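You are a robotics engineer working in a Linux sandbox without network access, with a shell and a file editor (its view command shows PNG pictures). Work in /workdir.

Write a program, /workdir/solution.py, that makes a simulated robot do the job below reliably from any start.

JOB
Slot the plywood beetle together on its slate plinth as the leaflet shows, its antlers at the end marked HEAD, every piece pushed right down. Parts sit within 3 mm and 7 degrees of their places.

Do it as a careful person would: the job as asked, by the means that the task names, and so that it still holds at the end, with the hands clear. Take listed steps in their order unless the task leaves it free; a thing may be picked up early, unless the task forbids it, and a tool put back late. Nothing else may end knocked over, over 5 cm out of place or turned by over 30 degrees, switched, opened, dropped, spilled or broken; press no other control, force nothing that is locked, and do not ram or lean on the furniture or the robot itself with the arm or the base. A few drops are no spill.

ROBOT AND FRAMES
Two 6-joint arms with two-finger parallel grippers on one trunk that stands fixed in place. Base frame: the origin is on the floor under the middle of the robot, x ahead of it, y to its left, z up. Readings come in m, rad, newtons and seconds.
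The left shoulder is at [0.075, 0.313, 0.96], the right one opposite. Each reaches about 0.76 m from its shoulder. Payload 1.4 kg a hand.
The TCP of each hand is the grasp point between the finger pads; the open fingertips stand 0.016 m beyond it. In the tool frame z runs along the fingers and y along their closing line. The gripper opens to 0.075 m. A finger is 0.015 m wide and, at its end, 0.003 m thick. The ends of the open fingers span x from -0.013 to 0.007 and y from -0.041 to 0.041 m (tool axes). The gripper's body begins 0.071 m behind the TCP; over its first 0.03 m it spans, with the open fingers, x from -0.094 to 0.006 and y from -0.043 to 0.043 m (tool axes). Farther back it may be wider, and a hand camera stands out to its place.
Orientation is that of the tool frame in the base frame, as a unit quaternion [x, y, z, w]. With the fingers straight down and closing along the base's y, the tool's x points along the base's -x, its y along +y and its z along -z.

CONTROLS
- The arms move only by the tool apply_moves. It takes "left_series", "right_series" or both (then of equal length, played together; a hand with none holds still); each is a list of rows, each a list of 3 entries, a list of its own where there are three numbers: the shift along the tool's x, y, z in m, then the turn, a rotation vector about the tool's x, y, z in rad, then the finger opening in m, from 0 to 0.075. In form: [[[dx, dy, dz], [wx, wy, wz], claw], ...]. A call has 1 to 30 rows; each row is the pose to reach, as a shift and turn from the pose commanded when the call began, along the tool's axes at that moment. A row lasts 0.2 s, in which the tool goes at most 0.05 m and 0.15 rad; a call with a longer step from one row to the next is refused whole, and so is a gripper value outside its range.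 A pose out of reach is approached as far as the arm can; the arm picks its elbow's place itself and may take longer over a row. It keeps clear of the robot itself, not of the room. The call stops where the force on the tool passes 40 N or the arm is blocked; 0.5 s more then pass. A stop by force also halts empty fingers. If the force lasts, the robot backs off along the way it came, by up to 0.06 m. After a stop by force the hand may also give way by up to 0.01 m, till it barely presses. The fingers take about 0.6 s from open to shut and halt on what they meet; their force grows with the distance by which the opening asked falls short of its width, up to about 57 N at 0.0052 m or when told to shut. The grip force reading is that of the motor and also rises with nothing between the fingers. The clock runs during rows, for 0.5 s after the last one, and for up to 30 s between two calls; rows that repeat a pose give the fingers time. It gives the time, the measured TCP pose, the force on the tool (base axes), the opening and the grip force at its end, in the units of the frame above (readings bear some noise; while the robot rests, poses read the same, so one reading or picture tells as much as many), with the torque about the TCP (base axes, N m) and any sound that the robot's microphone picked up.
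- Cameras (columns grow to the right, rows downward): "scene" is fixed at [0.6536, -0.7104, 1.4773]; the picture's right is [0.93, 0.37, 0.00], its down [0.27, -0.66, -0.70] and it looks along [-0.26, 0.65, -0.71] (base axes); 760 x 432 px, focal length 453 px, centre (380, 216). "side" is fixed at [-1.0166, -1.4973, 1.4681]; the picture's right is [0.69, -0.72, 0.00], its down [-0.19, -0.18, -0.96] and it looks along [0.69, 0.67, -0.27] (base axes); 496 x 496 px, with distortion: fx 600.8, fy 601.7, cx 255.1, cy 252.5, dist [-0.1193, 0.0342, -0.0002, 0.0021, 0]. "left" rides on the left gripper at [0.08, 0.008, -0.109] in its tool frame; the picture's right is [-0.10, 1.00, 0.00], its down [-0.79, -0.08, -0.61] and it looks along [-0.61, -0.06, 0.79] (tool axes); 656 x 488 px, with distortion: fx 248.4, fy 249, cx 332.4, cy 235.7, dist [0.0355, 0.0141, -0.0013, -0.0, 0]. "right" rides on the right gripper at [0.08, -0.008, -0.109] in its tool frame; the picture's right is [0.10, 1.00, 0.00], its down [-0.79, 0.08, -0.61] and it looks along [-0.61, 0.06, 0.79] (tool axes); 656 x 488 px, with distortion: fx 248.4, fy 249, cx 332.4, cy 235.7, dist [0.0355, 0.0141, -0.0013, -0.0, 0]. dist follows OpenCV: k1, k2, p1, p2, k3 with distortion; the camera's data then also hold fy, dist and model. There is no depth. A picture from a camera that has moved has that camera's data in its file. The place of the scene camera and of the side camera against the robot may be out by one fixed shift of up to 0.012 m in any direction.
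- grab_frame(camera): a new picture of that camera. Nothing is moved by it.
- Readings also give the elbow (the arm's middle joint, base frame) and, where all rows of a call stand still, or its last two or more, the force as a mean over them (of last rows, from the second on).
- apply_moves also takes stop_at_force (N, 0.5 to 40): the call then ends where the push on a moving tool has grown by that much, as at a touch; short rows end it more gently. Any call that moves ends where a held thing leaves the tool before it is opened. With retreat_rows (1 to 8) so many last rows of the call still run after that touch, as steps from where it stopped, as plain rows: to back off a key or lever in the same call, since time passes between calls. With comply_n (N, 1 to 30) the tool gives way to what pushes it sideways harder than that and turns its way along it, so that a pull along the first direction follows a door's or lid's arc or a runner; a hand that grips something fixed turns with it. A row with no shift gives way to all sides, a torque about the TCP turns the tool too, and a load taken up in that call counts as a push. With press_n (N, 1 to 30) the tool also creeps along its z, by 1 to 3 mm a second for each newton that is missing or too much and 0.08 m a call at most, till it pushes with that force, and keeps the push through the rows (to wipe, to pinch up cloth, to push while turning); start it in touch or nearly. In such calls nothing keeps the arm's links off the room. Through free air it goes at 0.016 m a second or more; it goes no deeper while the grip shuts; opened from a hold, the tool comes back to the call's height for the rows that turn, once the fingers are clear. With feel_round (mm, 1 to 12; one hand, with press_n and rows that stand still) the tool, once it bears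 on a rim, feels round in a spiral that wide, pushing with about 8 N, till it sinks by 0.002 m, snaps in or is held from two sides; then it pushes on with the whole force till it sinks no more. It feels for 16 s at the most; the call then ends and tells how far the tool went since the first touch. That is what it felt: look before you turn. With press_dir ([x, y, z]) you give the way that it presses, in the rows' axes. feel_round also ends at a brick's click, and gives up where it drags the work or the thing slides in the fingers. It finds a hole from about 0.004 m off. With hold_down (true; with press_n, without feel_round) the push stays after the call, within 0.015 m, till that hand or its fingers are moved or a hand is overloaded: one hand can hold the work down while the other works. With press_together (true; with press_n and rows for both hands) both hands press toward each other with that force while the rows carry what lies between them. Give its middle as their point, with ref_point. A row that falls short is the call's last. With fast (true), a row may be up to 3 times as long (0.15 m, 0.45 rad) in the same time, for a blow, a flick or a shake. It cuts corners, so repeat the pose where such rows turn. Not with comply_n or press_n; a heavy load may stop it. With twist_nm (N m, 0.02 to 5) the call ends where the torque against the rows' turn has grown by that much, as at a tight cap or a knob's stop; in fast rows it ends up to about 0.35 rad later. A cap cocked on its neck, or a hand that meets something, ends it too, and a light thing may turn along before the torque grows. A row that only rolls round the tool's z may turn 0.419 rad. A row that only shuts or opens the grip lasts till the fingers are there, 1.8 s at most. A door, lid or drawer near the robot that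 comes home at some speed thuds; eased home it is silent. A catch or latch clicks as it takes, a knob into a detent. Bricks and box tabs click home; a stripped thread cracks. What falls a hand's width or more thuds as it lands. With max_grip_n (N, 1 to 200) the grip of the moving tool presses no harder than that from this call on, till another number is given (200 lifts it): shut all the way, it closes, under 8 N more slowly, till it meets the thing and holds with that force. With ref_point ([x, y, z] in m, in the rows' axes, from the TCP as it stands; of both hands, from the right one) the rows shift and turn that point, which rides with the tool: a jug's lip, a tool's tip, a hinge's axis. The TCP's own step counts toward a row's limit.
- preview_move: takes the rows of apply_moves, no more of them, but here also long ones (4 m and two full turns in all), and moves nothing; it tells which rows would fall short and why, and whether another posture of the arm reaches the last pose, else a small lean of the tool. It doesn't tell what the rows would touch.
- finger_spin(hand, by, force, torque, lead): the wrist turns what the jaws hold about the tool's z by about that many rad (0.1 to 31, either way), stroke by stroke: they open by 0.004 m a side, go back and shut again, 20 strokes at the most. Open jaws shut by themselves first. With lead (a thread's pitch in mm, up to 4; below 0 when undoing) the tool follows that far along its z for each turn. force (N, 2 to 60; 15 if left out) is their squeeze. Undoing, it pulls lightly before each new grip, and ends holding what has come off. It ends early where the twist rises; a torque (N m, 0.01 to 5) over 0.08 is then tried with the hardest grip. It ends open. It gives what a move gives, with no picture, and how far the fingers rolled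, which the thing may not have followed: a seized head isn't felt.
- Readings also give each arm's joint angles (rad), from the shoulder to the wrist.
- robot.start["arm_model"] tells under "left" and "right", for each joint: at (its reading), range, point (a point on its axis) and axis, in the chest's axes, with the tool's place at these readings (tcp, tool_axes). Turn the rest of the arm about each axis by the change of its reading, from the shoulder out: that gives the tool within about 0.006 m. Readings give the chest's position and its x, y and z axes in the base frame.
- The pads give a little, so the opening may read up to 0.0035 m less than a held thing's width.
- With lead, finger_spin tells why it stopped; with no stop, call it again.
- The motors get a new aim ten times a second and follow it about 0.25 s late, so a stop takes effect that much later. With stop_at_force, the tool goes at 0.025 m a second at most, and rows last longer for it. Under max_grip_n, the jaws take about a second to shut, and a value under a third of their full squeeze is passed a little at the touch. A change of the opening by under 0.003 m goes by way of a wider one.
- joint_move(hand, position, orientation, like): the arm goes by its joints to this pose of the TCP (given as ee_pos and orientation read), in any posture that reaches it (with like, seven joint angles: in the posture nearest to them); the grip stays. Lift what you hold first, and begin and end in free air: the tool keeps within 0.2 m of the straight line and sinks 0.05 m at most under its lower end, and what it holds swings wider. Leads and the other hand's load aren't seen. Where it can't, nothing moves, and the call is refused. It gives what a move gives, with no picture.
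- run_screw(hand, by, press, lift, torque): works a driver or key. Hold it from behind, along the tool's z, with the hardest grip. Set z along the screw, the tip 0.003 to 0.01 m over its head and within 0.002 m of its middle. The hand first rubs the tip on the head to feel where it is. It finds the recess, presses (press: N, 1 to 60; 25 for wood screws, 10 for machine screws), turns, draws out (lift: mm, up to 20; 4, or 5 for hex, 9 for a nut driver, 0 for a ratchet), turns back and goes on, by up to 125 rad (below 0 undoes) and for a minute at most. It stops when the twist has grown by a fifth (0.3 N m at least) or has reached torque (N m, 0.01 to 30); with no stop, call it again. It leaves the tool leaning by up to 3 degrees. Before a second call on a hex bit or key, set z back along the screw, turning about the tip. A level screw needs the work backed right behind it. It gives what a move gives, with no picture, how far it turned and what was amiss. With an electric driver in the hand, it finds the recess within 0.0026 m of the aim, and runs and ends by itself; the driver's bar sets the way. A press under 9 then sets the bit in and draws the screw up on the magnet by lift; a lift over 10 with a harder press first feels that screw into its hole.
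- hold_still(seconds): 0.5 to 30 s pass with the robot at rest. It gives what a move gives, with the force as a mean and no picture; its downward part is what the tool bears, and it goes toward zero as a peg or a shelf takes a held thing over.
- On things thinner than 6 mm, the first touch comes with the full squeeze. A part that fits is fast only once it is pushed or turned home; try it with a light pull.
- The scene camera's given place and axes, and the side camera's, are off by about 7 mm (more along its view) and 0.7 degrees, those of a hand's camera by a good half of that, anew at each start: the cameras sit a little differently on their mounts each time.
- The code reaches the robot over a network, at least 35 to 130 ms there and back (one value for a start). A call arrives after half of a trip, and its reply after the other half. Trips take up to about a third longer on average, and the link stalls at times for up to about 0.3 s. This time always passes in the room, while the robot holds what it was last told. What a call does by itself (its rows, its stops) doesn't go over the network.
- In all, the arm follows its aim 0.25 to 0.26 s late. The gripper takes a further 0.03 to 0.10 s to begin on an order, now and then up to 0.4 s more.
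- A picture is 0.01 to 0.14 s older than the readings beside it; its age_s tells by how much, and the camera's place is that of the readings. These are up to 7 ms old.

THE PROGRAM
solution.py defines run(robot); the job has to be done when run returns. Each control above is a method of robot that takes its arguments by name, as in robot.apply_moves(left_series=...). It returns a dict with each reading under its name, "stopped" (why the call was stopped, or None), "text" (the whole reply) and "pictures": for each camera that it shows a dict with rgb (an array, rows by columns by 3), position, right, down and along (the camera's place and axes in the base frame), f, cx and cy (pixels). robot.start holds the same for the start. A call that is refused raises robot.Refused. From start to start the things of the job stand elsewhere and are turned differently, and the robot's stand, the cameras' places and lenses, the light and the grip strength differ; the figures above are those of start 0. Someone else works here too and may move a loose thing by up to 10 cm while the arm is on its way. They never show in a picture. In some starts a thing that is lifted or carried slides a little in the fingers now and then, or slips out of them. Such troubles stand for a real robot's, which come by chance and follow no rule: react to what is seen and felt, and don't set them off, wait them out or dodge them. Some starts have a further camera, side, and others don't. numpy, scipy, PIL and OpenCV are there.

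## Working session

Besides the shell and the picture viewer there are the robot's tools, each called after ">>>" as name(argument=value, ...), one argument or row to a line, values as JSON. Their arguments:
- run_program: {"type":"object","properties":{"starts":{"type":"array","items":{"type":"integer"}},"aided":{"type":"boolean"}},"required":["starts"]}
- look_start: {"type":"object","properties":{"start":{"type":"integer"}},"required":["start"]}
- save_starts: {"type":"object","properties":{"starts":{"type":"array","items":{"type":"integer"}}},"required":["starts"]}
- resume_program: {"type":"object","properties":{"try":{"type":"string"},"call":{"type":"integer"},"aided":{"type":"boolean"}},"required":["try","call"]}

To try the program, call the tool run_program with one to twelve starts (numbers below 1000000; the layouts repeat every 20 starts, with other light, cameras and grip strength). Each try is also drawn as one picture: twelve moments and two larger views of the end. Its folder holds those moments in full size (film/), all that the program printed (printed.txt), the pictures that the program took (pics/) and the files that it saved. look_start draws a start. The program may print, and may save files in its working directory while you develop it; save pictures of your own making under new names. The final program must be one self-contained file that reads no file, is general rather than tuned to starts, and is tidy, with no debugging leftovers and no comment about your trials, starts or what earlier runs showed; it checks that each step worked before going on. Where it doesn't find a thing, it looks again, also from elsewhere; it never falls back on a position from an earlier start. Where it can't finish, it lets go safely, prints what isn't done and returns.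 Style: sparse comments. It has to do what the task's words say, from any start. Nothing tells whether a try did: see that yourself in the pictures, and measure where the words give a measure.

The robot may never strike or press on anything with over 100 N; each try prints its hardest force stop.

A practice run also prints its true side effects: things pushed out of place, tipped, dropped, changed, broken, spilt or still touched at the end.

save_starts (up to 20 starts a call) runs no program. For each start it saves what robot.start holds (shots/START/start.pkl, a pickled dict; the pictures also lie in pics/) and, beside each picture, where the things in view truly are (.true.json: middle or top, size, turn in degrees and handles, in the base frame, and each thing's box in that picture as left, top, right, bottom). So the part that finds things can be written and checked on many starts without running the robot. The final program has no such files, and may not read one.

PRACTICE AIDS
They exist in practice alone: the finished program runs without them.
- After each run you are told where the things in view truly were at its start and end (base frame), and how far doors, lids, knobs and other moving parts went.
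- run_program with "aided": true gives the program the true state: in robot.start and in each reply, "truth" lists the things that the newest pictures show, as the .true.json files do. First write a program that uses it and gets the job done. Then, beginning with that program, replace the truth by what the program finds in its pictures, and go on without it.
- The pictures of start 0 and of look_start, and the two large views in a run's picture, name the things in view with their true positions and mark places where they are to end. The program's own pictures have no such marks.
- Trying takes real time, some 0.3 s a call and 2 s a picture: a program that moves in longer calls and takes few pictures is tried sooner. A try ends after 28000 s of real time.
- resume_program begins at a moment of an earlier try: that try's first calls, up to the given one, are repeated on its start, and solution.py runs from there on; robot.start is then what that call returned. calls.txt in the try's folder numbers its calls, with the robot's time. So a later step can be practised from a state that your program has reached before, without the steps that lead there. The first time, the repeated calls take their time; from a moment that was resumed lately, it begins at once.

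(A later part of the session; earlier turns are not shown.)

```bash
cd /workdir; cat src/e_kit.py src/f_belief.py
```

```text
# The kit, in mm. A piece's frame: x along it, y through the sheet, z up from its lower edge.
SLOT, CHAMFER, HALF = 3.3, 1.6, 3
BENCH_HEIGHT = 0.74
FIELD = 40
PLINTH_TOP, HOLE_DEPTH, BOARD_TOP = 12, 10.3, 6
LEG_STATIONS = (-70, -14, 70)
BENCH, BURNT, BIRCH, GRIPPER = (165, 170, 160), (95, 62, 40), (225, 195, 140), (55, 50, 48)
SLATE, HOLE, BOARD = (128, 125, 130), (15, 15, 18), (190, 150, 95)


def slot(x, mouth, floor):
    lip = mouth + np.sign(floor - mouth) * CHAMFER
    half = [(SLOT, floor), (SLOT, lip), (SLOT + CHAMFER, mouth)]
    return [(x - u, z) for u, z in half[::-1]] + [(x + u, z) for u, z in half]


def mirrored(half):
    return half + [(-x, z) for x, z in half[::-1] if x]


def dome(a, b, notch=()):
    arc = [(a * np.cos(t), 8 + b * np.sin(t)) for t in np.arange(8) * np.pi / 16]
    if notch:
        arc = [p for p in arc if p[0] > notch[0][0] + 1] + notch + [p for p in arc if p[0] < notch[-1][0] - 1]
    return mirrored(slot(0, 0, 12)[3:] + [(a - 3, 0)] + arc + [(0, 8 + b)])


def spine_outline():
    mouths = (44, 46, 52, 55, 62, 64, 62, 55, 46)
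    below = [p for x in LEG_STATIONS for p in slot(x, 0, 10)]
    above = [p for i, mouth in enumerate(mouths) for p in slot(28 * i - 112, mouth, 34)]
    return [(-108, 0)] + below + [(104, 0), (126, 22), (124, 40)] + above[::-1] + [(-126, 36), (-124, 14)]


class Kind:
    def __init__(self, outline, colour, spots=(), symmetric=True):
        self.outline, self.symmetric = np.array(outline, float), symmetric
        self.height = self.outline[:, 1].max()
        solid = Solid().prism(outline, 1, -HALF, HALF, colour, BURNT)
        ring = np.exp(0.2j * np.pi * np.arange(10))
        for x, z, radius, tint in spots:
            for sign in (-1, 1):
                solid.patch(np.c_[x + radius * ring.real, z + radius * ring.imag], 1, sign * HALF, sign, tint)
        self.solid = solid.done()
        self.length = np.ptp(self.outline[:, 0])
        mask = np.zeros((2 * (70 + 2 * FIELD), 2 * (260 + 2 * FIELD)), np.uint8)
        cv2.fillPoly(mask, [np.round(32 * (self.outline + (130 + FIELD, FIELD))).astype(np.int32)], 1, shift=4)
        self.field = (cv2.distanceTransform(1 - mask, cv2.DIST_L2, 5) - cv2.distanceTransform(mask, cv2.DIST_L2, 5)) / 2
        rim = np.vstack([np.linspace(a, b, int(np.linalg.norm(b - a) / 4) + 1, endpoint=False)
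                         for a, b in zip(self.outline, np.roll(self.outline, -1, 0))])
        self.rim = np.vstack([np.insert(rim, 1, y, 1) for y in (-HALF, HALF)]) * MM

    def outside(self, x, z):
        """Signed distance from the outline, in mm."""
        i = np.clip(2 * (z + FIELD) + 0.5, 0, self.field.shape[0] - 1).astype(int)
        j = np.clip(2 * (x + 130 + FIELD) + 0.5, 0, self.field.shape[1] - 1).astype(int)
        return self.field[i, j]

    def distance(self, points):
        x, y, z = points.T / MM
        a, b = self.outside(x, z), np.abs(y) - HALF
        return (np.hypot(a.clip(0), b.clip(0)) + np.maximum(a, b).clip(None, 0)) * MM


KINDS = {
    "leg arch": Kind(mirrored([(24, 30), (46, 40), (55, 12), (55, 1.6), (56.6, 0), (65.4, 0), (67, 1.6), (67, 12),
                               (54, 57), (22, 50)] + slot(0, 50, 40)[:2:-1]), (62, 44, 32)),
    "spine": Kind(spine_outline(), BIRCH, symmetric=False),
    "large rib": Kind(dome(52, 48, slot(27, 45.8, 32)[:2:-1] + slot(27, 51.3, 32)[2::-1]), (200, 60, 35)),
    "middle rib": Kind(dome(40, 39), (225, 135, 35)),
    "neck shield": Kind(dome(36, 37), (58, 48, 40)),
    "tail rib": Kind(dome(26, 30), (60, 105, 185)),
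    "antlers": Kind(mirrored(slot(0, 0, 12)[3:] + [(16, 0), (20, 16), (33, 28), (37, 46), (29, 62), (17, 69), (26, 52),
                                                   (18, 49), (25, 42), (21, 34), (12, 36)]), BIRCH),
    "head piece": Kind(dome(24, 30), (85, 140, 60), [(x, 24, 5.5, (225, 220, 205)) for x in (-11, 11)]),
    "wing case": Kind(mirrored(slot(0, 0, 12)[3:] + slot(28, 0, 12) + [(48, 0), (47, 22), (36, 38), (16, 46)]),
                      (200, 55, 30), [(x, z, 4.7, (45, 25, 20)) for x, z in mirrored([(29, 23), (9.6, 34), (0, 21)])]),
    "name plate": Kind(mirrored([(33.4, 0), (35, 1.6), (35, 34), (31, 38)]), BIRCH),
}

# Each rack: the size of its board, and per groove the piece, its middle and the length of the rails.
RACKS = [
    ((270, 262), [("leg arch", x, 54, 145) for x in (-110, -40, 30)] + [("spine", 105, -1, 200)]
     + [("name plate", -110, -81, 75)] + [("wing case", x, -81, 90) for x in (-40, 30)]),
    ((270, 235), [("middle rib", x, -52.5, 80) for x in (-110, -55)] + [("large rib", x, -52.5, 80) for x in (0, 55, 110)]
     + [(name, x, 67.5, 56) for name, x in (("head piece", -85), ("tail rib", -20), ("neck shield", 45), ("antlers", 110))]),
]


def seat(x, y, z, across):
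    return frame(turn(Z * np.pi / 2 * across), np.array([x, y, PLINTH_TOP - HOLE_DEPTH + z]) * MM)


# The leaflet's steps: every piece with its seat on the plinth, whose HEAD end is at -x.
STEPS = [
    [("leg arch", seat(x, 0, 0, True)) for x in sorted(LEG_STATIONS, key=abs)],
    [("spine", seat(0, 0, 30, False))],
    [("large rib", seat(x, 0, 52, True)) for x in (0, 28, 56)],
    [("middle rib", seat(x, 0, 52, True)) for x in (-28, 84)],
    [("neck shield", seat(-56, 0, 52, True)), ("tail rib", seat(112, 0, 52, True))],
    [("antlers", seat(-112, 0, 52, True)), ("head piece", seat(-84, 0, 52, True))],
    [("wing case", seat(28, y, 72, False)) for y in (-27, 27)],
    [("name plate", seat(28, -71, 0, False))],
]
SEATS = sum(STEPS, [])
PLINTH_SIZE = (260, 170)
HOLES = [(x, y, 7, 13.2) for x in LEG_STATIONS for y in (-61, 61)] + [(28, -71, 71, 7)]


def centred(x, y, length, width):
    return (x - length / 2, x + length / 2), (y - width / 2, y + width / 2)


def plinth_solid():
    solid = Solid().box(*centred(0, 0, *PLINTH_SIZE), (0, PLINTH_TOP), SLATE, (95, 92, 97))
    for hole in HOLES:
        solid.patch(rectangle(*centred(*hole)), 2, PLINTH_TOP, 1, HOLE)
    return solid.done()


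def rack_solid(size, grooves):
    solid = Solid().box(*centred(0, 0, *size), (0, BOARD_TOP), BOARD, (150, 115, 70))
    for _, x, y, length in grooves:
        for side in (-6.7, 6.7):
            solid.box(*centred(x + side, y, 6, length), (BOARD_TOP, BOARD_TOP + 10.3), (205, 170, 115), (165, 130, 80))
    return solid.done()


# Sections of a finger along the tool's z: its thickness and its extent in x.
FINGER = np.array([(16, 3.1, 5.9, -4.4), (4, 4, 7.4, -15.7), (-16, 5.4, 10, -28.7), (-58, 16.6, 15.4, -54.9),
                   (-70, 16, 17, -69)])


def finger_solid(side, pad=0.0):
    rings = [[(a + pad, 0, z), (a + pad, side * (t + pad), z), (b - pad, side * (t + pad), z), (b - pad, 0, z)]
             for z, t, a, b in FINGER + np.outer(np.arange(len(FINGER)) == 0, (pad, 0, 0, 0))]
    return Solid().loft(rings, GRIPPER).done()
EDGE_BIAS = spread(0.12, 0.08)


class Node:
    """A frame that rides on another one; the belief holds how far it is off its nominal place."""

    def __init__(self, belief, parent, local, sd, solid=None, name=""):
        self.belief, self.solid, self.name = belief, solid, name
        self.at = belief.grow(np.ones(6))
        belief.nodes.append(self)
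        self.put(parent, local, sd)

    def put(self, parent, local, sd, pose=None):
        self.parent, self.local = parent, local
        off = 0 if pose is None else untwist(inv(parent.pose @ local) @ pose)
        self.belief.reset(self.at, sd, off)

    def loosen(self, sd):
        self.belief.P[self.at, self.at] += np.diag(sd ** 2)

    @property
    def off(self):
        return self.belief.x[self.at]

    @property
    def sd(self):
        return np.sqrt(np.diag(self.belief.P)[self.at])

    def support(self):
        return self.parent.pose @ self.local, self.parent.motion.copy()

    def refresh(self):
        nominal, self.motion = self.support()
        self.pose = nominal @ twist(self.off)
        self.motion[:, self.at] += adjoint(frame(nominal[:3, :3], self.pose[:3, 3]))


class Room:
    parent, pose = None, np.eye(4)

    def __init__(self, size):
        self.motion = np.zeros((6, size))


class Belief:
    """One Gaussian over the errors of the arms and of all poses, updated by matching edges."""

    SIZE = 200

    def __init__(self):
        self.x, self.P = np.zeros(self.SIZE), np.zeros((self.SIZE, self.SIZE))
        self.room, self.nodes, self.used = Room(self.SIZE), [], 0
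        self.rng = np.random.default_rng(0)

    def grow(self, sd, mean=0):
        at = slice(self.used, self.used + len(sd))
        self.used = at.stop
        self.x[at], self.P[at, at] = mean, np.diag(np.square(sd))
        return at

    def reset(self, at, sd, mean=0):
        self.P[at], self.P[:, at] = 0, 0
        self.x[at], self.P[at, at] = mean, np.diag(sd ** 2)
        self.refresh()

    def fade(self, at, keep, sd):
        self.x[at] *= keep
        self.P[at] *= keep
        self.P[:, at] *= keep
        self.P[at, at] += np.diag((1 - keep ** 2) * sd ** 2)

    def refresh(self, x=None):
        if x is not None:
            self.x = x.copy()
        done, todo = {self.room}, self.nodes
        while todo:
            for node in todo:
                if node.parent in done:
                    node.refresh()
                    done.add(node)
            todo = [node for node in todo if node not in done]

    def supposing(self, camera, body, pose):
        """The likeliest state in which the camera sees the body as if it stood at this pose."""
        A = adjoint(inv(body.pose)) @ (body.motion - camera.motion)
        S = A @ self.P @ A.T + np.diag(spread((1, 1, 30), (8, 8, 0.5)) ** 2)
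        return self.x + self.P @ A.T @ np.linalg.solve(S, untwist(inv(body.pose) @ pose))

    def draw(self, scale=1.0):
        values, vectors = np.linalg.eigh(self.P)
        return self.x + scale * vectors @ (np.sqrt(values.clip(0)) * self.rng.normal(size=self.SIZE))

    def match(self, view, camera, bodies, wanted, start=None, blur=10.0):
        """Fit the state to one picture, without taking the result over."""
        prior, result = self.x, Match(self.x, self.P)
        x = prior if start is None else start
        for _ in range(5):
            self.refresh(x)
            view.pose = camera.pose
            index, local, uv, normal, jump = view.edge_points(bodies, wanted)
            if len(index) < 12:
                break
            seen, first, group = np.unique(index, return_index=True, return_inverse=True)
            seen = [bodies[i] for i in seen]
            world = np.vstack([carry(b.pose, p) for b, p in zip(seen, np.split(local, first[1:]))])
            P = carry(inv(view.pose), world)
            g = view.f / P[:, 2:] * np.c_[normal, -(normal * P[:, :2]).sum(1) / P[:, 2]] @ view.pose[:3, :3].T
            rows = np.c_[g, np.cross(world, g)]
            outer = rows[:, :, None] * rows[:, None, :]
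            A = np.vstack([b.motion - camera.motion for b in seen])
            PA = self.P @ A.T
            S = A @ PA + block_diag(*[adjoint(b.pose) * EDGE_BIAS ** 2 @ adjoint(b.pose).T for b in seen])
            own = np.array([S[k:k + 6, k:k + 6] for k in range(0, len(S), 6)])
            width = np.clip(1.3 * np.sqrt((outer * own[group]).sum((1, 2)) + 0.5), 0.7, blur)
            blur = width.max()
            offset, quality = view.candidates(uv, normal, jump, 2 * blur + 2, 2.0 if blur > 5 else 1.0)
            y0, y = A @ (prior - x), np.zeros(len(S))
            for shrink in (1, 1, 0.8, 0.8, 0.65, 0.5, 0.5, 0.4, 0.4, 0.4):
                s = np.maximum(width * shrink, 0.65)
                miss = offset - (rows * y.reshape(-1, 6)[group]).sum(1)[:, None]
                w = quality * np.exp(-0.5 * (miss / s[:, None]) ** 2)
                w /= w.sum(1, keepdims=True) + 0.3
                trust = 1 / (0.25 + 1.0 * s * s)
                H = block_diag(*np.add.reduceat(outer * (trust * w.sum(1))[:, None, None], first))
                b = np.add.reduceat(rows * (trust * (w * offset).sum(1))[:, None], first).ravel()
                gain = np.eye(len(S)) + H @ S
                pull = np.linalg.solve(gain, b - H @ y0)
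                y = y0 + S @ pull
            x = prior + PA @ pull
            if blur < 1.8:
                hits = np.add.reduceat(w.sum(1), first)
                result = Match(x, self.P - PA @ np.linalg.solve(gain, H) @ PA.T, pull @ S @ pull,
                               dict(zip(seen, zip(hits, np.bincount(group)))))
                break
            blur = max(0.45 * blur, 1.5)
        self.refresh(prior)
        return result

    def accept(self, match):
        self.P = (match.P + match.P.T) / 2
        self.refresh(match.x)


class Match:
    def __init__(self, x, P, strain=0.0, edges=None):
        self.x, self.P, self.edges = x, P, edges or {}
        self.score = sum(hits - 0.28 * count for hits, count in self.edges.values()) - strain / 2

    def count(self, *bodies):
        return sum(self.edges.get(body, (0, 0))[1] for body in bodies)

    def share(self, *bodies):
        return sum(self.edges.get(body, (0, 0))[0] for body in bodies) / max(self.count(*bodies), 1)
```

```bash
cd /workdir; cat src/g_hand.py src/h_scene.py
```

```text
DOWN = np.diag([-1.0, 1.0, -1.0])
WIDE = 0.075
DRIFT = spread(0.5, 0.15)
FRICTION = np.array([4.5, 12.5, 8.5, 7.2, 7.5, 7.0]) * 1e-3
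STIFFNESS = np.array([80, 80, 80, 10, 10, 10])
DRIFT_LIMIT, DRIFT_KEPT = spread((5, 5, 7), 0.8), spread(1.2, 0.3)
RUN_IN = np.array([10, 15, 15, 15, 15, 15]) * 1e-3
STEP, TWIST = 0.04, 0.12
SIDE_ROOM, STAND_FRONT, STAND_TOP = 0.535, 0.155, 0.865
PALM = Solid().box((-96, 22), (-70, 70), (-170, -62), GRIPPER).done()
# Balls round the gripper and its camera, in the tool frame: middle and radius.
BALLS = np.array([(-5, 0, 0, 25), (-20, 0, -40, 45), (-40, -25, -95, 62), (-40, 25, -95, 62), (-40, 0, -160, 55),
                  (30, 0, -120, 40), (80, 0, -118, 35)]) * MM


def between(a, b, step, least=1):
    d = untwist(inv(a) @ b)
    n = max(int(max(np.linalg.norm(d[:3]), 0.2 * np.linalg.norm(d[3:])) / step + 0.9), least)
    return [a @ twist(d * k / n) for k in range(1, n + 1)]


class Stuck(Exception):
    """A step cannot go on."""


class Slipped(Exception):
    """A piece has left the fingers that held it."""


class Fixed:
    """A solid that is carried along by a frame."""

    def __init__(self, parent, solid):
        self.parent, self.solid, self.local = parent, solid, np.eye(4)

    @property
    def pose(self):
        return self.parent.pose @ self.local

    @property
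    def motion(self):
        return self.parent.motion


class Tool(Node):
    """The true tool frame: the reading, corrected for base tilt, joint offsets, sag and backlash."""

    def __init__(self, belief, chain, q):
        self.chain, self.q, self.lean = chain, q, np.zeros(6)
        self.errors = belief.grow(np.r_[15, 15, 15, 35, 25, 50, 1, 1.5, 6, 6, [0.7] * 6] * 1e-3,
                                  np.r_[[0] * 6, 1, 0, 10, 4, -3, [-0.8] * 5] * 1e-3)
        base = Node(belief, belief.room, frame(p=chain.root), spread(4, 1))
        super().__init__(belief, base, inv(base.local), DRIFT)

    def terms(self, q, lean):
        return np.hstack([np.eye(6), np.diag(self.chain.load(q))[:, 1:5], np.diag(lean)])

    def support(self):
        T, motion = super().support()
        B = self.terms(self.q, self.lean)
        frames = [T @ F for F in self.chain.frames(self.q + B @ self.belief.x[self.errors])]
        axes = np.array([F[:3, k] for F, k in zip(frames, self.chain.AXES)])
        motion[:, self.errors] += np.hstack([np.cross([F[:3, 3] for F in frames], axes), axes]).T @ B
        return frames[-1] @ self.chain.tool, motion

    def joints_for(self, poses, lean=np.zeros(6)):
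        """The readings at which the tool truly has these poses."""
        q = self.chain.solve(inv(self.parent.pose @ self.local) @ poses @ inv(twist(self.off)))
        shift = self.terms(np.reshape(q, (-1, 6))[-1], lean) @ self.belief.x[self.errors]
        return q - shift

    def pose_for(self, q):
        shift = self.terms(np.reshape(q, (-1, 6))[-1], np.zeros(6)) @ self.belief.x[self.errors]
        return self.parent.pose @ self.local @ self.chain.pose(q + shift) @ twist(self.off)


class Hand:
    def __init__(self, robot, belief, side):
        self.robot, self.belief, self.side = robot, belief, side
        self.outward = 1 if side == "left" else -1
        self.chain = Chain(robot.start, side)
        read = self.read_pose(robot.start)
        self.tool = Tool(belief, self.chain, self.chain.solve(read))
        self.camera = Node(belief, self.tool, inv(read) @ View(robot.start["pictures"][side]).told,
                           spread((2.5, 2.5, 5), 0.5))
        self.fingers = [Fixed(self.tool, finger_solid(s)) for s in (-1, 1)]
        self.masks = [Fixed(self.tool, finger_solid(s, 1.5)) for s in (-1, 1)]
        self.palm = Fixed(self.tool, PALM)
        self.command = self.aim = self.tool.q
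        self.drift, self.synced, self.yielding = np.zeros(6), False, False
        self.opening, self.piece, self.other = min(robot.start[side + "_width"], WIDE), None, None
        self.take(robot.start)

    @property
    def q(self):
        return self.tool.q

    @property
    def pose(self):
        return self.tool.pose

    def read_pose(self, reply):
        return frame(Rotation.from_quat(reply[self.side + "_orientation"]).as_matrix(), reply[self.side + "_ee_pos"])

    def take(self, reply):
        before = self.chain.pose(self.q)
        read = self.read_pose(reply)
        moved = np.linalg.norm(untwist(inv(before) @ read) * np.repeat([1, 0.2], 3))
        self.tool.q = self.chain.solve(read)
        self.tool.lean = np.tanh((self.command - self.q) / (0.5 * FRICTION))
        self.belief.fade(self.tool.at, np.exp(-moved / 0.15 - min(moved / 0.02, 0.1)), DRIFT)
        self.belief.refresh()
        self.width, self.force = reply[self.side + "_width"], np.array(reply[self.side + "_ft_force"])
        self.angles = list(reply[self.side + "_joint angles"])
        gap = max(self.width, self.piece.pinch.width if self.piece and self.opening < self.width else 0)
        for pair in (self.fingers, self.masks):
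            for finger, s in zip(pair, (-1, 1)):
                finger.local = frame(p=s * gap / 2 * Y)

    def call(self, control, **arguments):
        """Use a control of the robot. An arm at rest creeps, so both take the new readings."""
        reply = getattr(self.robot, control)(**arguments)
        for hand in (self, self.other):
            hand.take(reply)
        return reply

    def sync(self):
        """Rows count from the commanded pose, which no reading tells; a move to a named pose makes it known."""
        q, pose = self.q, self.chain.pose(self.q)
        try:
            reply = self.call("joint_move", hand=self.side, position=pose[:3, 3].tolist(), like=self.angles,
                              orientation=Rotation.from_matrix(pose[:3, :3]).as_quat().tolist())
        except self.robot.Refused:
            return
        self.command, self.synced = q, not reply["stopped"]

    def send(self, commands, opening=None, **options):
        """Play joint-space commands as rows; False if a call ended early."""
        if opening is not None:
            self.opening = float(np.clip(opening, 0, WIDE))
        commands = list(commands)
        while commands:
            origin, rows = self.chain.pose(self.command), []
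            while commands and len(rows) < 30:
                pose, last = self.chain.pose(commands[0]), self.chain.pose(self.command)
                step = untwist(inv(last) @ pose)
                excess = max(np.linalg.norm(step[:3]) / 0.047, np.linalg.norm(step[3:]) / 0.14)
                self.command = commands.pop(0) if excess < 1 else (self.command + commands[0]) / 2 \
                    if excess < 1.8 else self.command + (commands[0] - self.command) * 0.8 / excess
                row = untwist(inv(origin) @ self.chain.pose(self.command))
                rows.append([row[:3].tolist(), row[3:].tolist(), self.opening])
            reply = self.call("apply_moves", **{self.side + "_series": rows}, **options)
            cut = reply["stopped"] or "as far as the arm can" in reply["text"]
            for hand in (self, self.other) if cut else ():
                hand.command, hand.aim, hand.synced = hand.q, hand.q, False
            if self.piece and not self.opening and self.width < 0.002:
                raise Slipped(f"the {self.piece.name} has slipped out")
            if "the other arm" in reply["text"] and not (self.other.piece or self.yielding):
                self.other.give_way()
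                self.sync()
            if cut:
                return False
        return True

    def give_way(self):
        """Draw back a little from the other arm."""
        steps = np.array([(0, 6, 2), (-4, 4, 3), (0, 3, 5), (3, 5, 3), (-5, 0, 3), (0, 0, 6)]) * (0.01, 0.01 * self.outward, 0.01)
        q = self.nearby([shifted(self.pose, step) for step in steps]).clip(*(self.chain.limits + (0.05, -0.05)).T)
        self.yielding = True
        self.swing(q[(self.gap(q, self.other) - ~self.in_bounds(q)).argmax()])
        self.yielding = False

    def follow(self, path, rest=0, onward=False, **options):
        """Run through joint readings, leading each joint by its friction."""
        last, commands = self.aim if onward else self.q, []
        lead = self.command - last
        for q in path:
            moving = np.abs(q - last) > 0.15 * FRICTION
            lead = np.where(moving, FRICTION * np.sign(q - last), lead.clip(-FRICTION, FRICTION))
            last = np.where(moving, q, last)
            commands.append(q + lead)
        self.aim = path[-1]
        return self.send(commands + commands[-1:] * rest, **options)

    def line(self, pose, step=STEP, **options):
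        lean = np.tanh((self.tool.joints_for(pose) - self.q) / FRICTION)
        return self.follow(self.tool.joints_for(np.array(between(self.pose, pose, step)), lean), **options)

    def aiming(self, poses, lean):
        """Joint readings for these poses, less the error with which the arm has lately arrived."""
        shift, spin_ = -self.drift.reshape(2, 3) @ turn(Z * self.q[0]).T
        return self.tool.joints_for(np.array([frame(turn(spin_) @ T[:3, :3], T[:3, 3] + shift) for T in poses]), lean)

    def approach(self, start, goal, end=None):
        """Go from start to goal, and on to end, with every joint running steadily one way so that its lag repeats."""
        if not self.synced:
            self.line(start, 0.01)
            self.sync()
        a, b = self.aiming([start, goal], 0 * self.q)
        sense = np.where(b - a < -0.001, -1, 1)
        left, way = np.linspace(1, 0, 9) ** 1.6, untwist(inv(goal) @ start)
        on = [] if end is None else between(goal, end, 0.0022)
        path = self.aiming([goal @ twist(way * part) for part in left] + on, sense)
        path[:len(left)] -= np.outer(left, sense * (RUN_IN - np.abs(b - a)).clip(0))
        back = self.tool.joints_for(np.array(between(self.pose, start, 0.01)))[:-1]
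        return self.follow([*back, path[0], *path], rest=1)

    def go_on(self, pose):
        """Continue an approach from where it was aimed."""
        end = self.aiming([pose], self.tool.lean)[0]
        rows = len(between(self.chain.pose(self.aim), self.chain.pose(end), 0.0025))
        return self.follow(np.linspace(self.aim, end, rows + 1)[1:], rest=1, onward=True)

    def learn(self, shift, yaw=0.0):
        """Expect the next approach to end off by this much more."""
        miss = np.array([shift, Z * yaw]) @ turn(Z * self.q[0])
        self.drift = (self.drift + miss.ravel()).clip(-DRIFT_LIMIT, DRIFT_LIMIT)

    def wind(self, force, point):
        """How far the soft joints must be wound up to bear on a point with a force."""
        return self.chain.jacobian(self.q).T @ np.r_[force, np.cross(point - self.pose[:3, 3], force)] / STIFFNESS

    def nearby(self, poses):
        q = self.tool.joints_for(np.array([self.pose, *poses]))
        return self.q + q[1:] - q[0]

    def push(self, force, point, sink=0.0):
        wind = self.wind(force, point)
        command = self.nearby([lifted(self.pose, -sink)])[0] + wind + FRICTION * np.tanh(wind / FRICTION)
        return self.send([*np.linspace(self.command, command, 5)[1:], command])

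    def wiggle(self, force, point, middle, swing):
        """Bear on a point and twist to and fro about the upright through it."""
        angles = middle + swing * np.sin(np.arange(11) * np.pi / 5)
        poses = frame(p=point) @ spin(2, angles) @ frame(p=-point) @ lifted(self.pose, -0.002)
        return self.follow(self.nearby(poses) + self.wind(force, point), onward=True)

    def ease(self):
        self.aim = self.q
        return self.send(np.linspace(self.command, self.q, 3)[[1, 2, 2]])

    def balls(self, q):
        """Middles and radii of balls that cover the arm."""
        frames = self.chain.frames(q)
        joints = [T[..., None, :3, 3] for T in frames[1:5]]
        steps = np.linspace(0, 1, 5)[1:, None]
        tool = frames[-1] @ self.chain.tool
        gripper = BALLS[:, :3] @ np.swapaxes(tool[..., :3, :3], -1, -2) + tool[..., None, :3, 3]
        links = [a + steps * (b - a) for a, b in zip(joints[:2], joints[1:])] + [joints[3]]
        return np.concatenate(links + [gripper], -2), np.r_[[0.055] * 9, BALLS[:, 3]]

    def gap(self, q, other, other_q=None):
        """How far the arm at these joint angles stays from the other one."""
        (a, ra), (b, rb) = self.balls(q), other.balls(other.q if other_q is None else other_q)
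        return (np.linalg.norm(a[..., :, None, :] - b[..., None, :, :], axis=-1) - ra[:, None] - rb).min((-1, -2))

    def in_bounds(self, q):
        """Whether the arm keeps to the width of the work place and ahead of the robot's stand."""
        balls, radii = self.balls(q)
        return ((np.abs(balls[..., 1]) + radii).max(-1) < SIDE_ROOM) & ((balls[..., 8:, 0] - radii[8:]).min(-1) > STAND_FRONT - 0.02)

    def arc(self, a, b, pace=1.0):
        poses = self.chain.pose(np.linspace(a, b, 9))
        steps = np.array([untwist(inv(u) @ v) for u, v in zip(poses, poses[1:])])
        n = 8 * max(np.linalg.norm(steps[:, :3], axis=1).max() / STEP, np.linalg.norm(steps[:, 3:], axis=1).max() / TWIST)
        return np.linspace(a, b, int(n / pace) + 2)[1:]

    def swing(self, *stops, rest=1, **options):
        """Go by the joints from stop to stop, slowly at both ends of a longer way; True if the arm gets there."""
        if not self.synced:
            self.sync()
        paces = [1] if len(stops) == 1 else [0.5, *[1] * (len(stops) - 2), 0.4]
        legs = [[*self.arc(a, b, pace), b] for a, b, pace in zip([self.q, *stops], stops, paces)]
        done = self.follow(sum(legs, [])[:-1], rest, **options)
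        miss = untwist(inv(self.chain.pose(stops[-1])) @ self.chain.pose(self.q))
        return done and np.linalg.norm(miss * np.repeat([1, 0.15], 3)) < 0.02

    def grip(self, opening, rows=3, **options):
        return self.send([self.command] * rows, opening, **options)
IN_GROOVE = spread((0.7, 0.3, 0.1), (0.8, 0.1, 0.2))
ANYWHERE = spread((40, 40, 0), (0, 0, 6))


class Piece(Node):
    def __init__(self, rack, name, x, y):
        self.kind, self.place, self.seat, self.pinch = KINDS[name], "rack", None, None
        local = frame(turn(-Z * np.pi / 2), np.array([x, y, BOARD_TOP]) * MM)
        super().__init__(rack.belief, rack, local, IN_GROOVE, self.kind.solid, name)


class Slab(Node):
    """A board that lies on the bench; marks are its rectangles with their inner and outer colour."""

    def __init__(self, bench, name, solid, size, top, marks):
        super().__init__(bench.belief, bench, np.eye(4), ANYWHERE, solid, name)
        self.size, self.top, self.marks, self.found = size, top, marks, False


class Scene:
    def __init__(self, robot):
        self.belief = Belief()
        self.hands = [Hand(robot, self.belief, side) for side in ("left", "right")]
        self.hands[0].other, self.hands[1].other = self.hands[::-1]
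        self.bench = Node(self.belief, self.belief.room, frame(p=BENCH_HEIGHT * Z), spread((0, 0, 10), 0),
                          Solid().box((0, 1200), (-1000, 1000), (-30, 0), BENCH).done())
        self.plinth = Slab(self.bench, "plinth", plinth_solid(), PLINTH_SIZE, PLINTH_TOP,
                           [([(0, 0, *PLINTH_SIZE)], SLATE, BENCH), (HOLES, HOLE, SLATE)])
        self.racks = [Slab(self.bench, "rack", rack_solid(size, grooves), size, BOARD_TOP, [([(0, 0, *size)], BOARD, BENCH)])
                      for size, grooves in RACKS]
        self.pieces = [Piece(rack, *groove[:3]) for rack, (_, grooves) in zip(self.racks, RACKS) for groove in grooves]
        self.slabs = self.racks + [self.plinth]

    def on(self, slab):
        return [slab] + [p for p in self.pieces if slab in (p.parent, p.parent.parent)]

    def seated(self, name=None):
        return [p for p in self.pieces if p.place == "seated" and name in (None, p.name)]

    def things(self):
        return [b for slab in self.slabs if slab.found for b in self.on(slab)] + \
               [p for p in self.pieces if p.place in ("held", "loose")]

    def bodies(self, things):
        return things + [b for hand in self.hands for b in hand.masks + [hand.palm]] + [self.bench]

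    def picture(self, hand):
        hand.call("hold_still", seconds=0.5)
        return View(hand.robot.grab_frame(camera=hand.side)["pictures"][hand.side])

    def best_match(self, view, hand, wanted, starts, blur=10.0, bodies=None):
        bodies = bodies or self.bodies(list(dict.fromkeys(self.things() + wanted)))
        matches = [self.belief.match(view, hand.camera, bodies, wanted, start, blur) for start in starts]
        return max(matches, key=lambda match: match.score)

    def fit_fingers(self, view, hand):
        """Find where the camera truly sits on the hand."""
        starts = [self.belief.x.copy() for _ in range(5)]
        for start, depth in zip(starts, np.linspace(-1.6, 1.6, 5)):
            start[hand.camera.at.start + 2] += depth * hand.camera.sd[2]
        match = self.best_match(view, hand, hand.fingers, starts, bodies=hand.fingers + [hand.palm])
        if match.share(*hand.fingers) > 0.4:
            self.belief.accept(match)

    def outlines(self, view, hand, slab, count=3):
        """Rough poses of a slab, by matching its marks in the picture laid flat on the bench."""
        cell, coarse, margin = 0.002, 3, 32
        xs, ys = np.arange(0.1, 0.88, cell), np.arange(-0.6, 0.6, cell)
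        grid = np.stack(np.broadcast_arrays(xs[:, None], ys, self.bench.pose[2, 3] + slab.top * MM), -1)
        view.pose = hand.camera.pose
        local = carry(inv(view.pose), grid)
        local[..., 2] = local[..., 2].clip(NEAR)
        uv = view.project(local)
        covered = view.render([b for h in self.hands for b in h.masks + [h.palm]])[0] > 0
        covered = cv2.remap(cv2.dilate(covered.astype(np.uint8), np.ones((7, 7))), uv.astype(np.float32), None, 0)
        valid = view.inside(uv, 4) & (covered == 0)
        tone = cv2.GaussianBlur(tone_of(255 * view.sample(uv) ** (1 / GAMMA)), (0, 0), 0.8)
        slope = np.array(np.gradient(tone, axis=(0, 1)))
        size = np.sqrt((slope ** 2).sum((0, 3))) + 1e-6
        sides = 24
        yaws = np.arange(90) * 4 * DEG
        votes = np.zeros((len(yaws), len(xs[::coarse]), len(ys[::coarse])), np.float32)
        for rectangles, inner, outer in slab.marks:
            want = tone_of(np.array(inner, float)) - tone_of(np.array(outer, float))
            strength = np.linalg.norm(want)
            gx, gy = slope @ (want / strength)
            maps = []
            for angle in np.arange(sides) * 2 * np.pi / sides:
                along = -(gx * np.cos(angle) + gy * np.sin(angle))
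                vote = (along / size).clip(0) ** 3 * (along / (0.12 * strength)).clip(0, 1)
                vote = cv2.blur(cv2.dilate(np.where(valid, vote, 0.25).astype(np.float32), np.ones((5, 5))), (3, 3))
                maps.append(np.pad(vote[::coarse, ::coarse], margin))
            points = np.vstack([rim_points(*r) for r in rectangles])
            for vote, yaw in zip(votes, yaws):
                shifts = np.round(points[:, :2] @ turn(Z * yaw)[:2, :2].T / (cell * coarse)).astype(int) + margin
                facing = np.round((points[:, 2] + yaw) * sides / (2 * np.pi)).astype(int) % sides
                for (i, j), k in zip(shifts, facing):
                    vote += maps[k][i:i + vote.shape[0], j:j + vote.shape[1]] / (len(points) * len(slab.marks))
        found = []
        for _ in range(count):
            k, i, j = np.unravel_index(votes.argmax(), votes.shape)
            place = [xs[i * coarse], ys[j * coarse], self.bench.pose[2, 3]]
            found += [(votes[n, i, j], frame(turn(Z * yaws[n]), place)) for n in (k, k - len(yaws) // 2)]
            votes[np.abs(np.sin(yaws - yaws[k])) < 0.3, max(i - 5, 0):i + 6, max(j - 5, 0):j + 6] = 0
        return found

    def locate(self, view, hand, slab, outlines):
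        """Try the rough poses of a slab with the full model; True if one of them holds."""
        belief, group, best = self.belief, self.on(slab), None
        kept = belief.x.copy(), belief.P.copy(), slab.local
        for vote, pose in outlines:
            if not slab.found:
                slab.put(self.bench, inv(self.bench.pose) @ pose, ANYWHERE)
            match = self.best_match(view, hand, group, [belief.supposing(hand.camera, slab, pose)], 8.0)
            match.score += 150 * (vote - 0.5) * (slab is self.plinth)
            if best is None or match.score > best[0].score:
                best = match, slab.local
        if best and best[0].share(*group) > (0.33 if slab is self.plinth else 0.4) and best[0].score > 50:
            slab.local, slab.found = best[1], True
            belief.accept(best[0])
            return True
        belief.x, belief.P, slab.local = kept
        belief.refresh()
        return False

    def search(self, view, hand):
        """Look for every slab in a picture whose camera may still be far off."""
        todo, seen = list(self.slabs), []
        while todo:
            outlines = {slab: self.outlines(view, hand, slab) for slab in todo}
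            for slab in sorted(todo, key=lambda s: -outlines[s][0][0]):
                todo.remove(slab)
                if self.locate(view, hand, slab, [o for o in outlines[slab] if o[0] > 0.42]):
                    seen.append(slab)
                    break
        return seen


def tone_of(colour):
    tone = np.log(colour + 12)
    return tone - 0.4 * tone.mean(-1, keepdims=True)


def rim_points(x, y, length, width):
    """Points round a rectangle, in m, each with the direction of its outward normal."""
    points = []
    for k, (out, span) in enumerate([(length, width), (width, length)] * 2):
        n = max(round(span / 14), 1)
        for along in (np.arange(n) + 0.5) / n - 0.5:
            p = complex(x, y) + complex(out / 2, along * span) * 1j ** k
            points.append((p.real * MM, p.imag * MM, k * np.pi / 2))
    return np.array(points)
```

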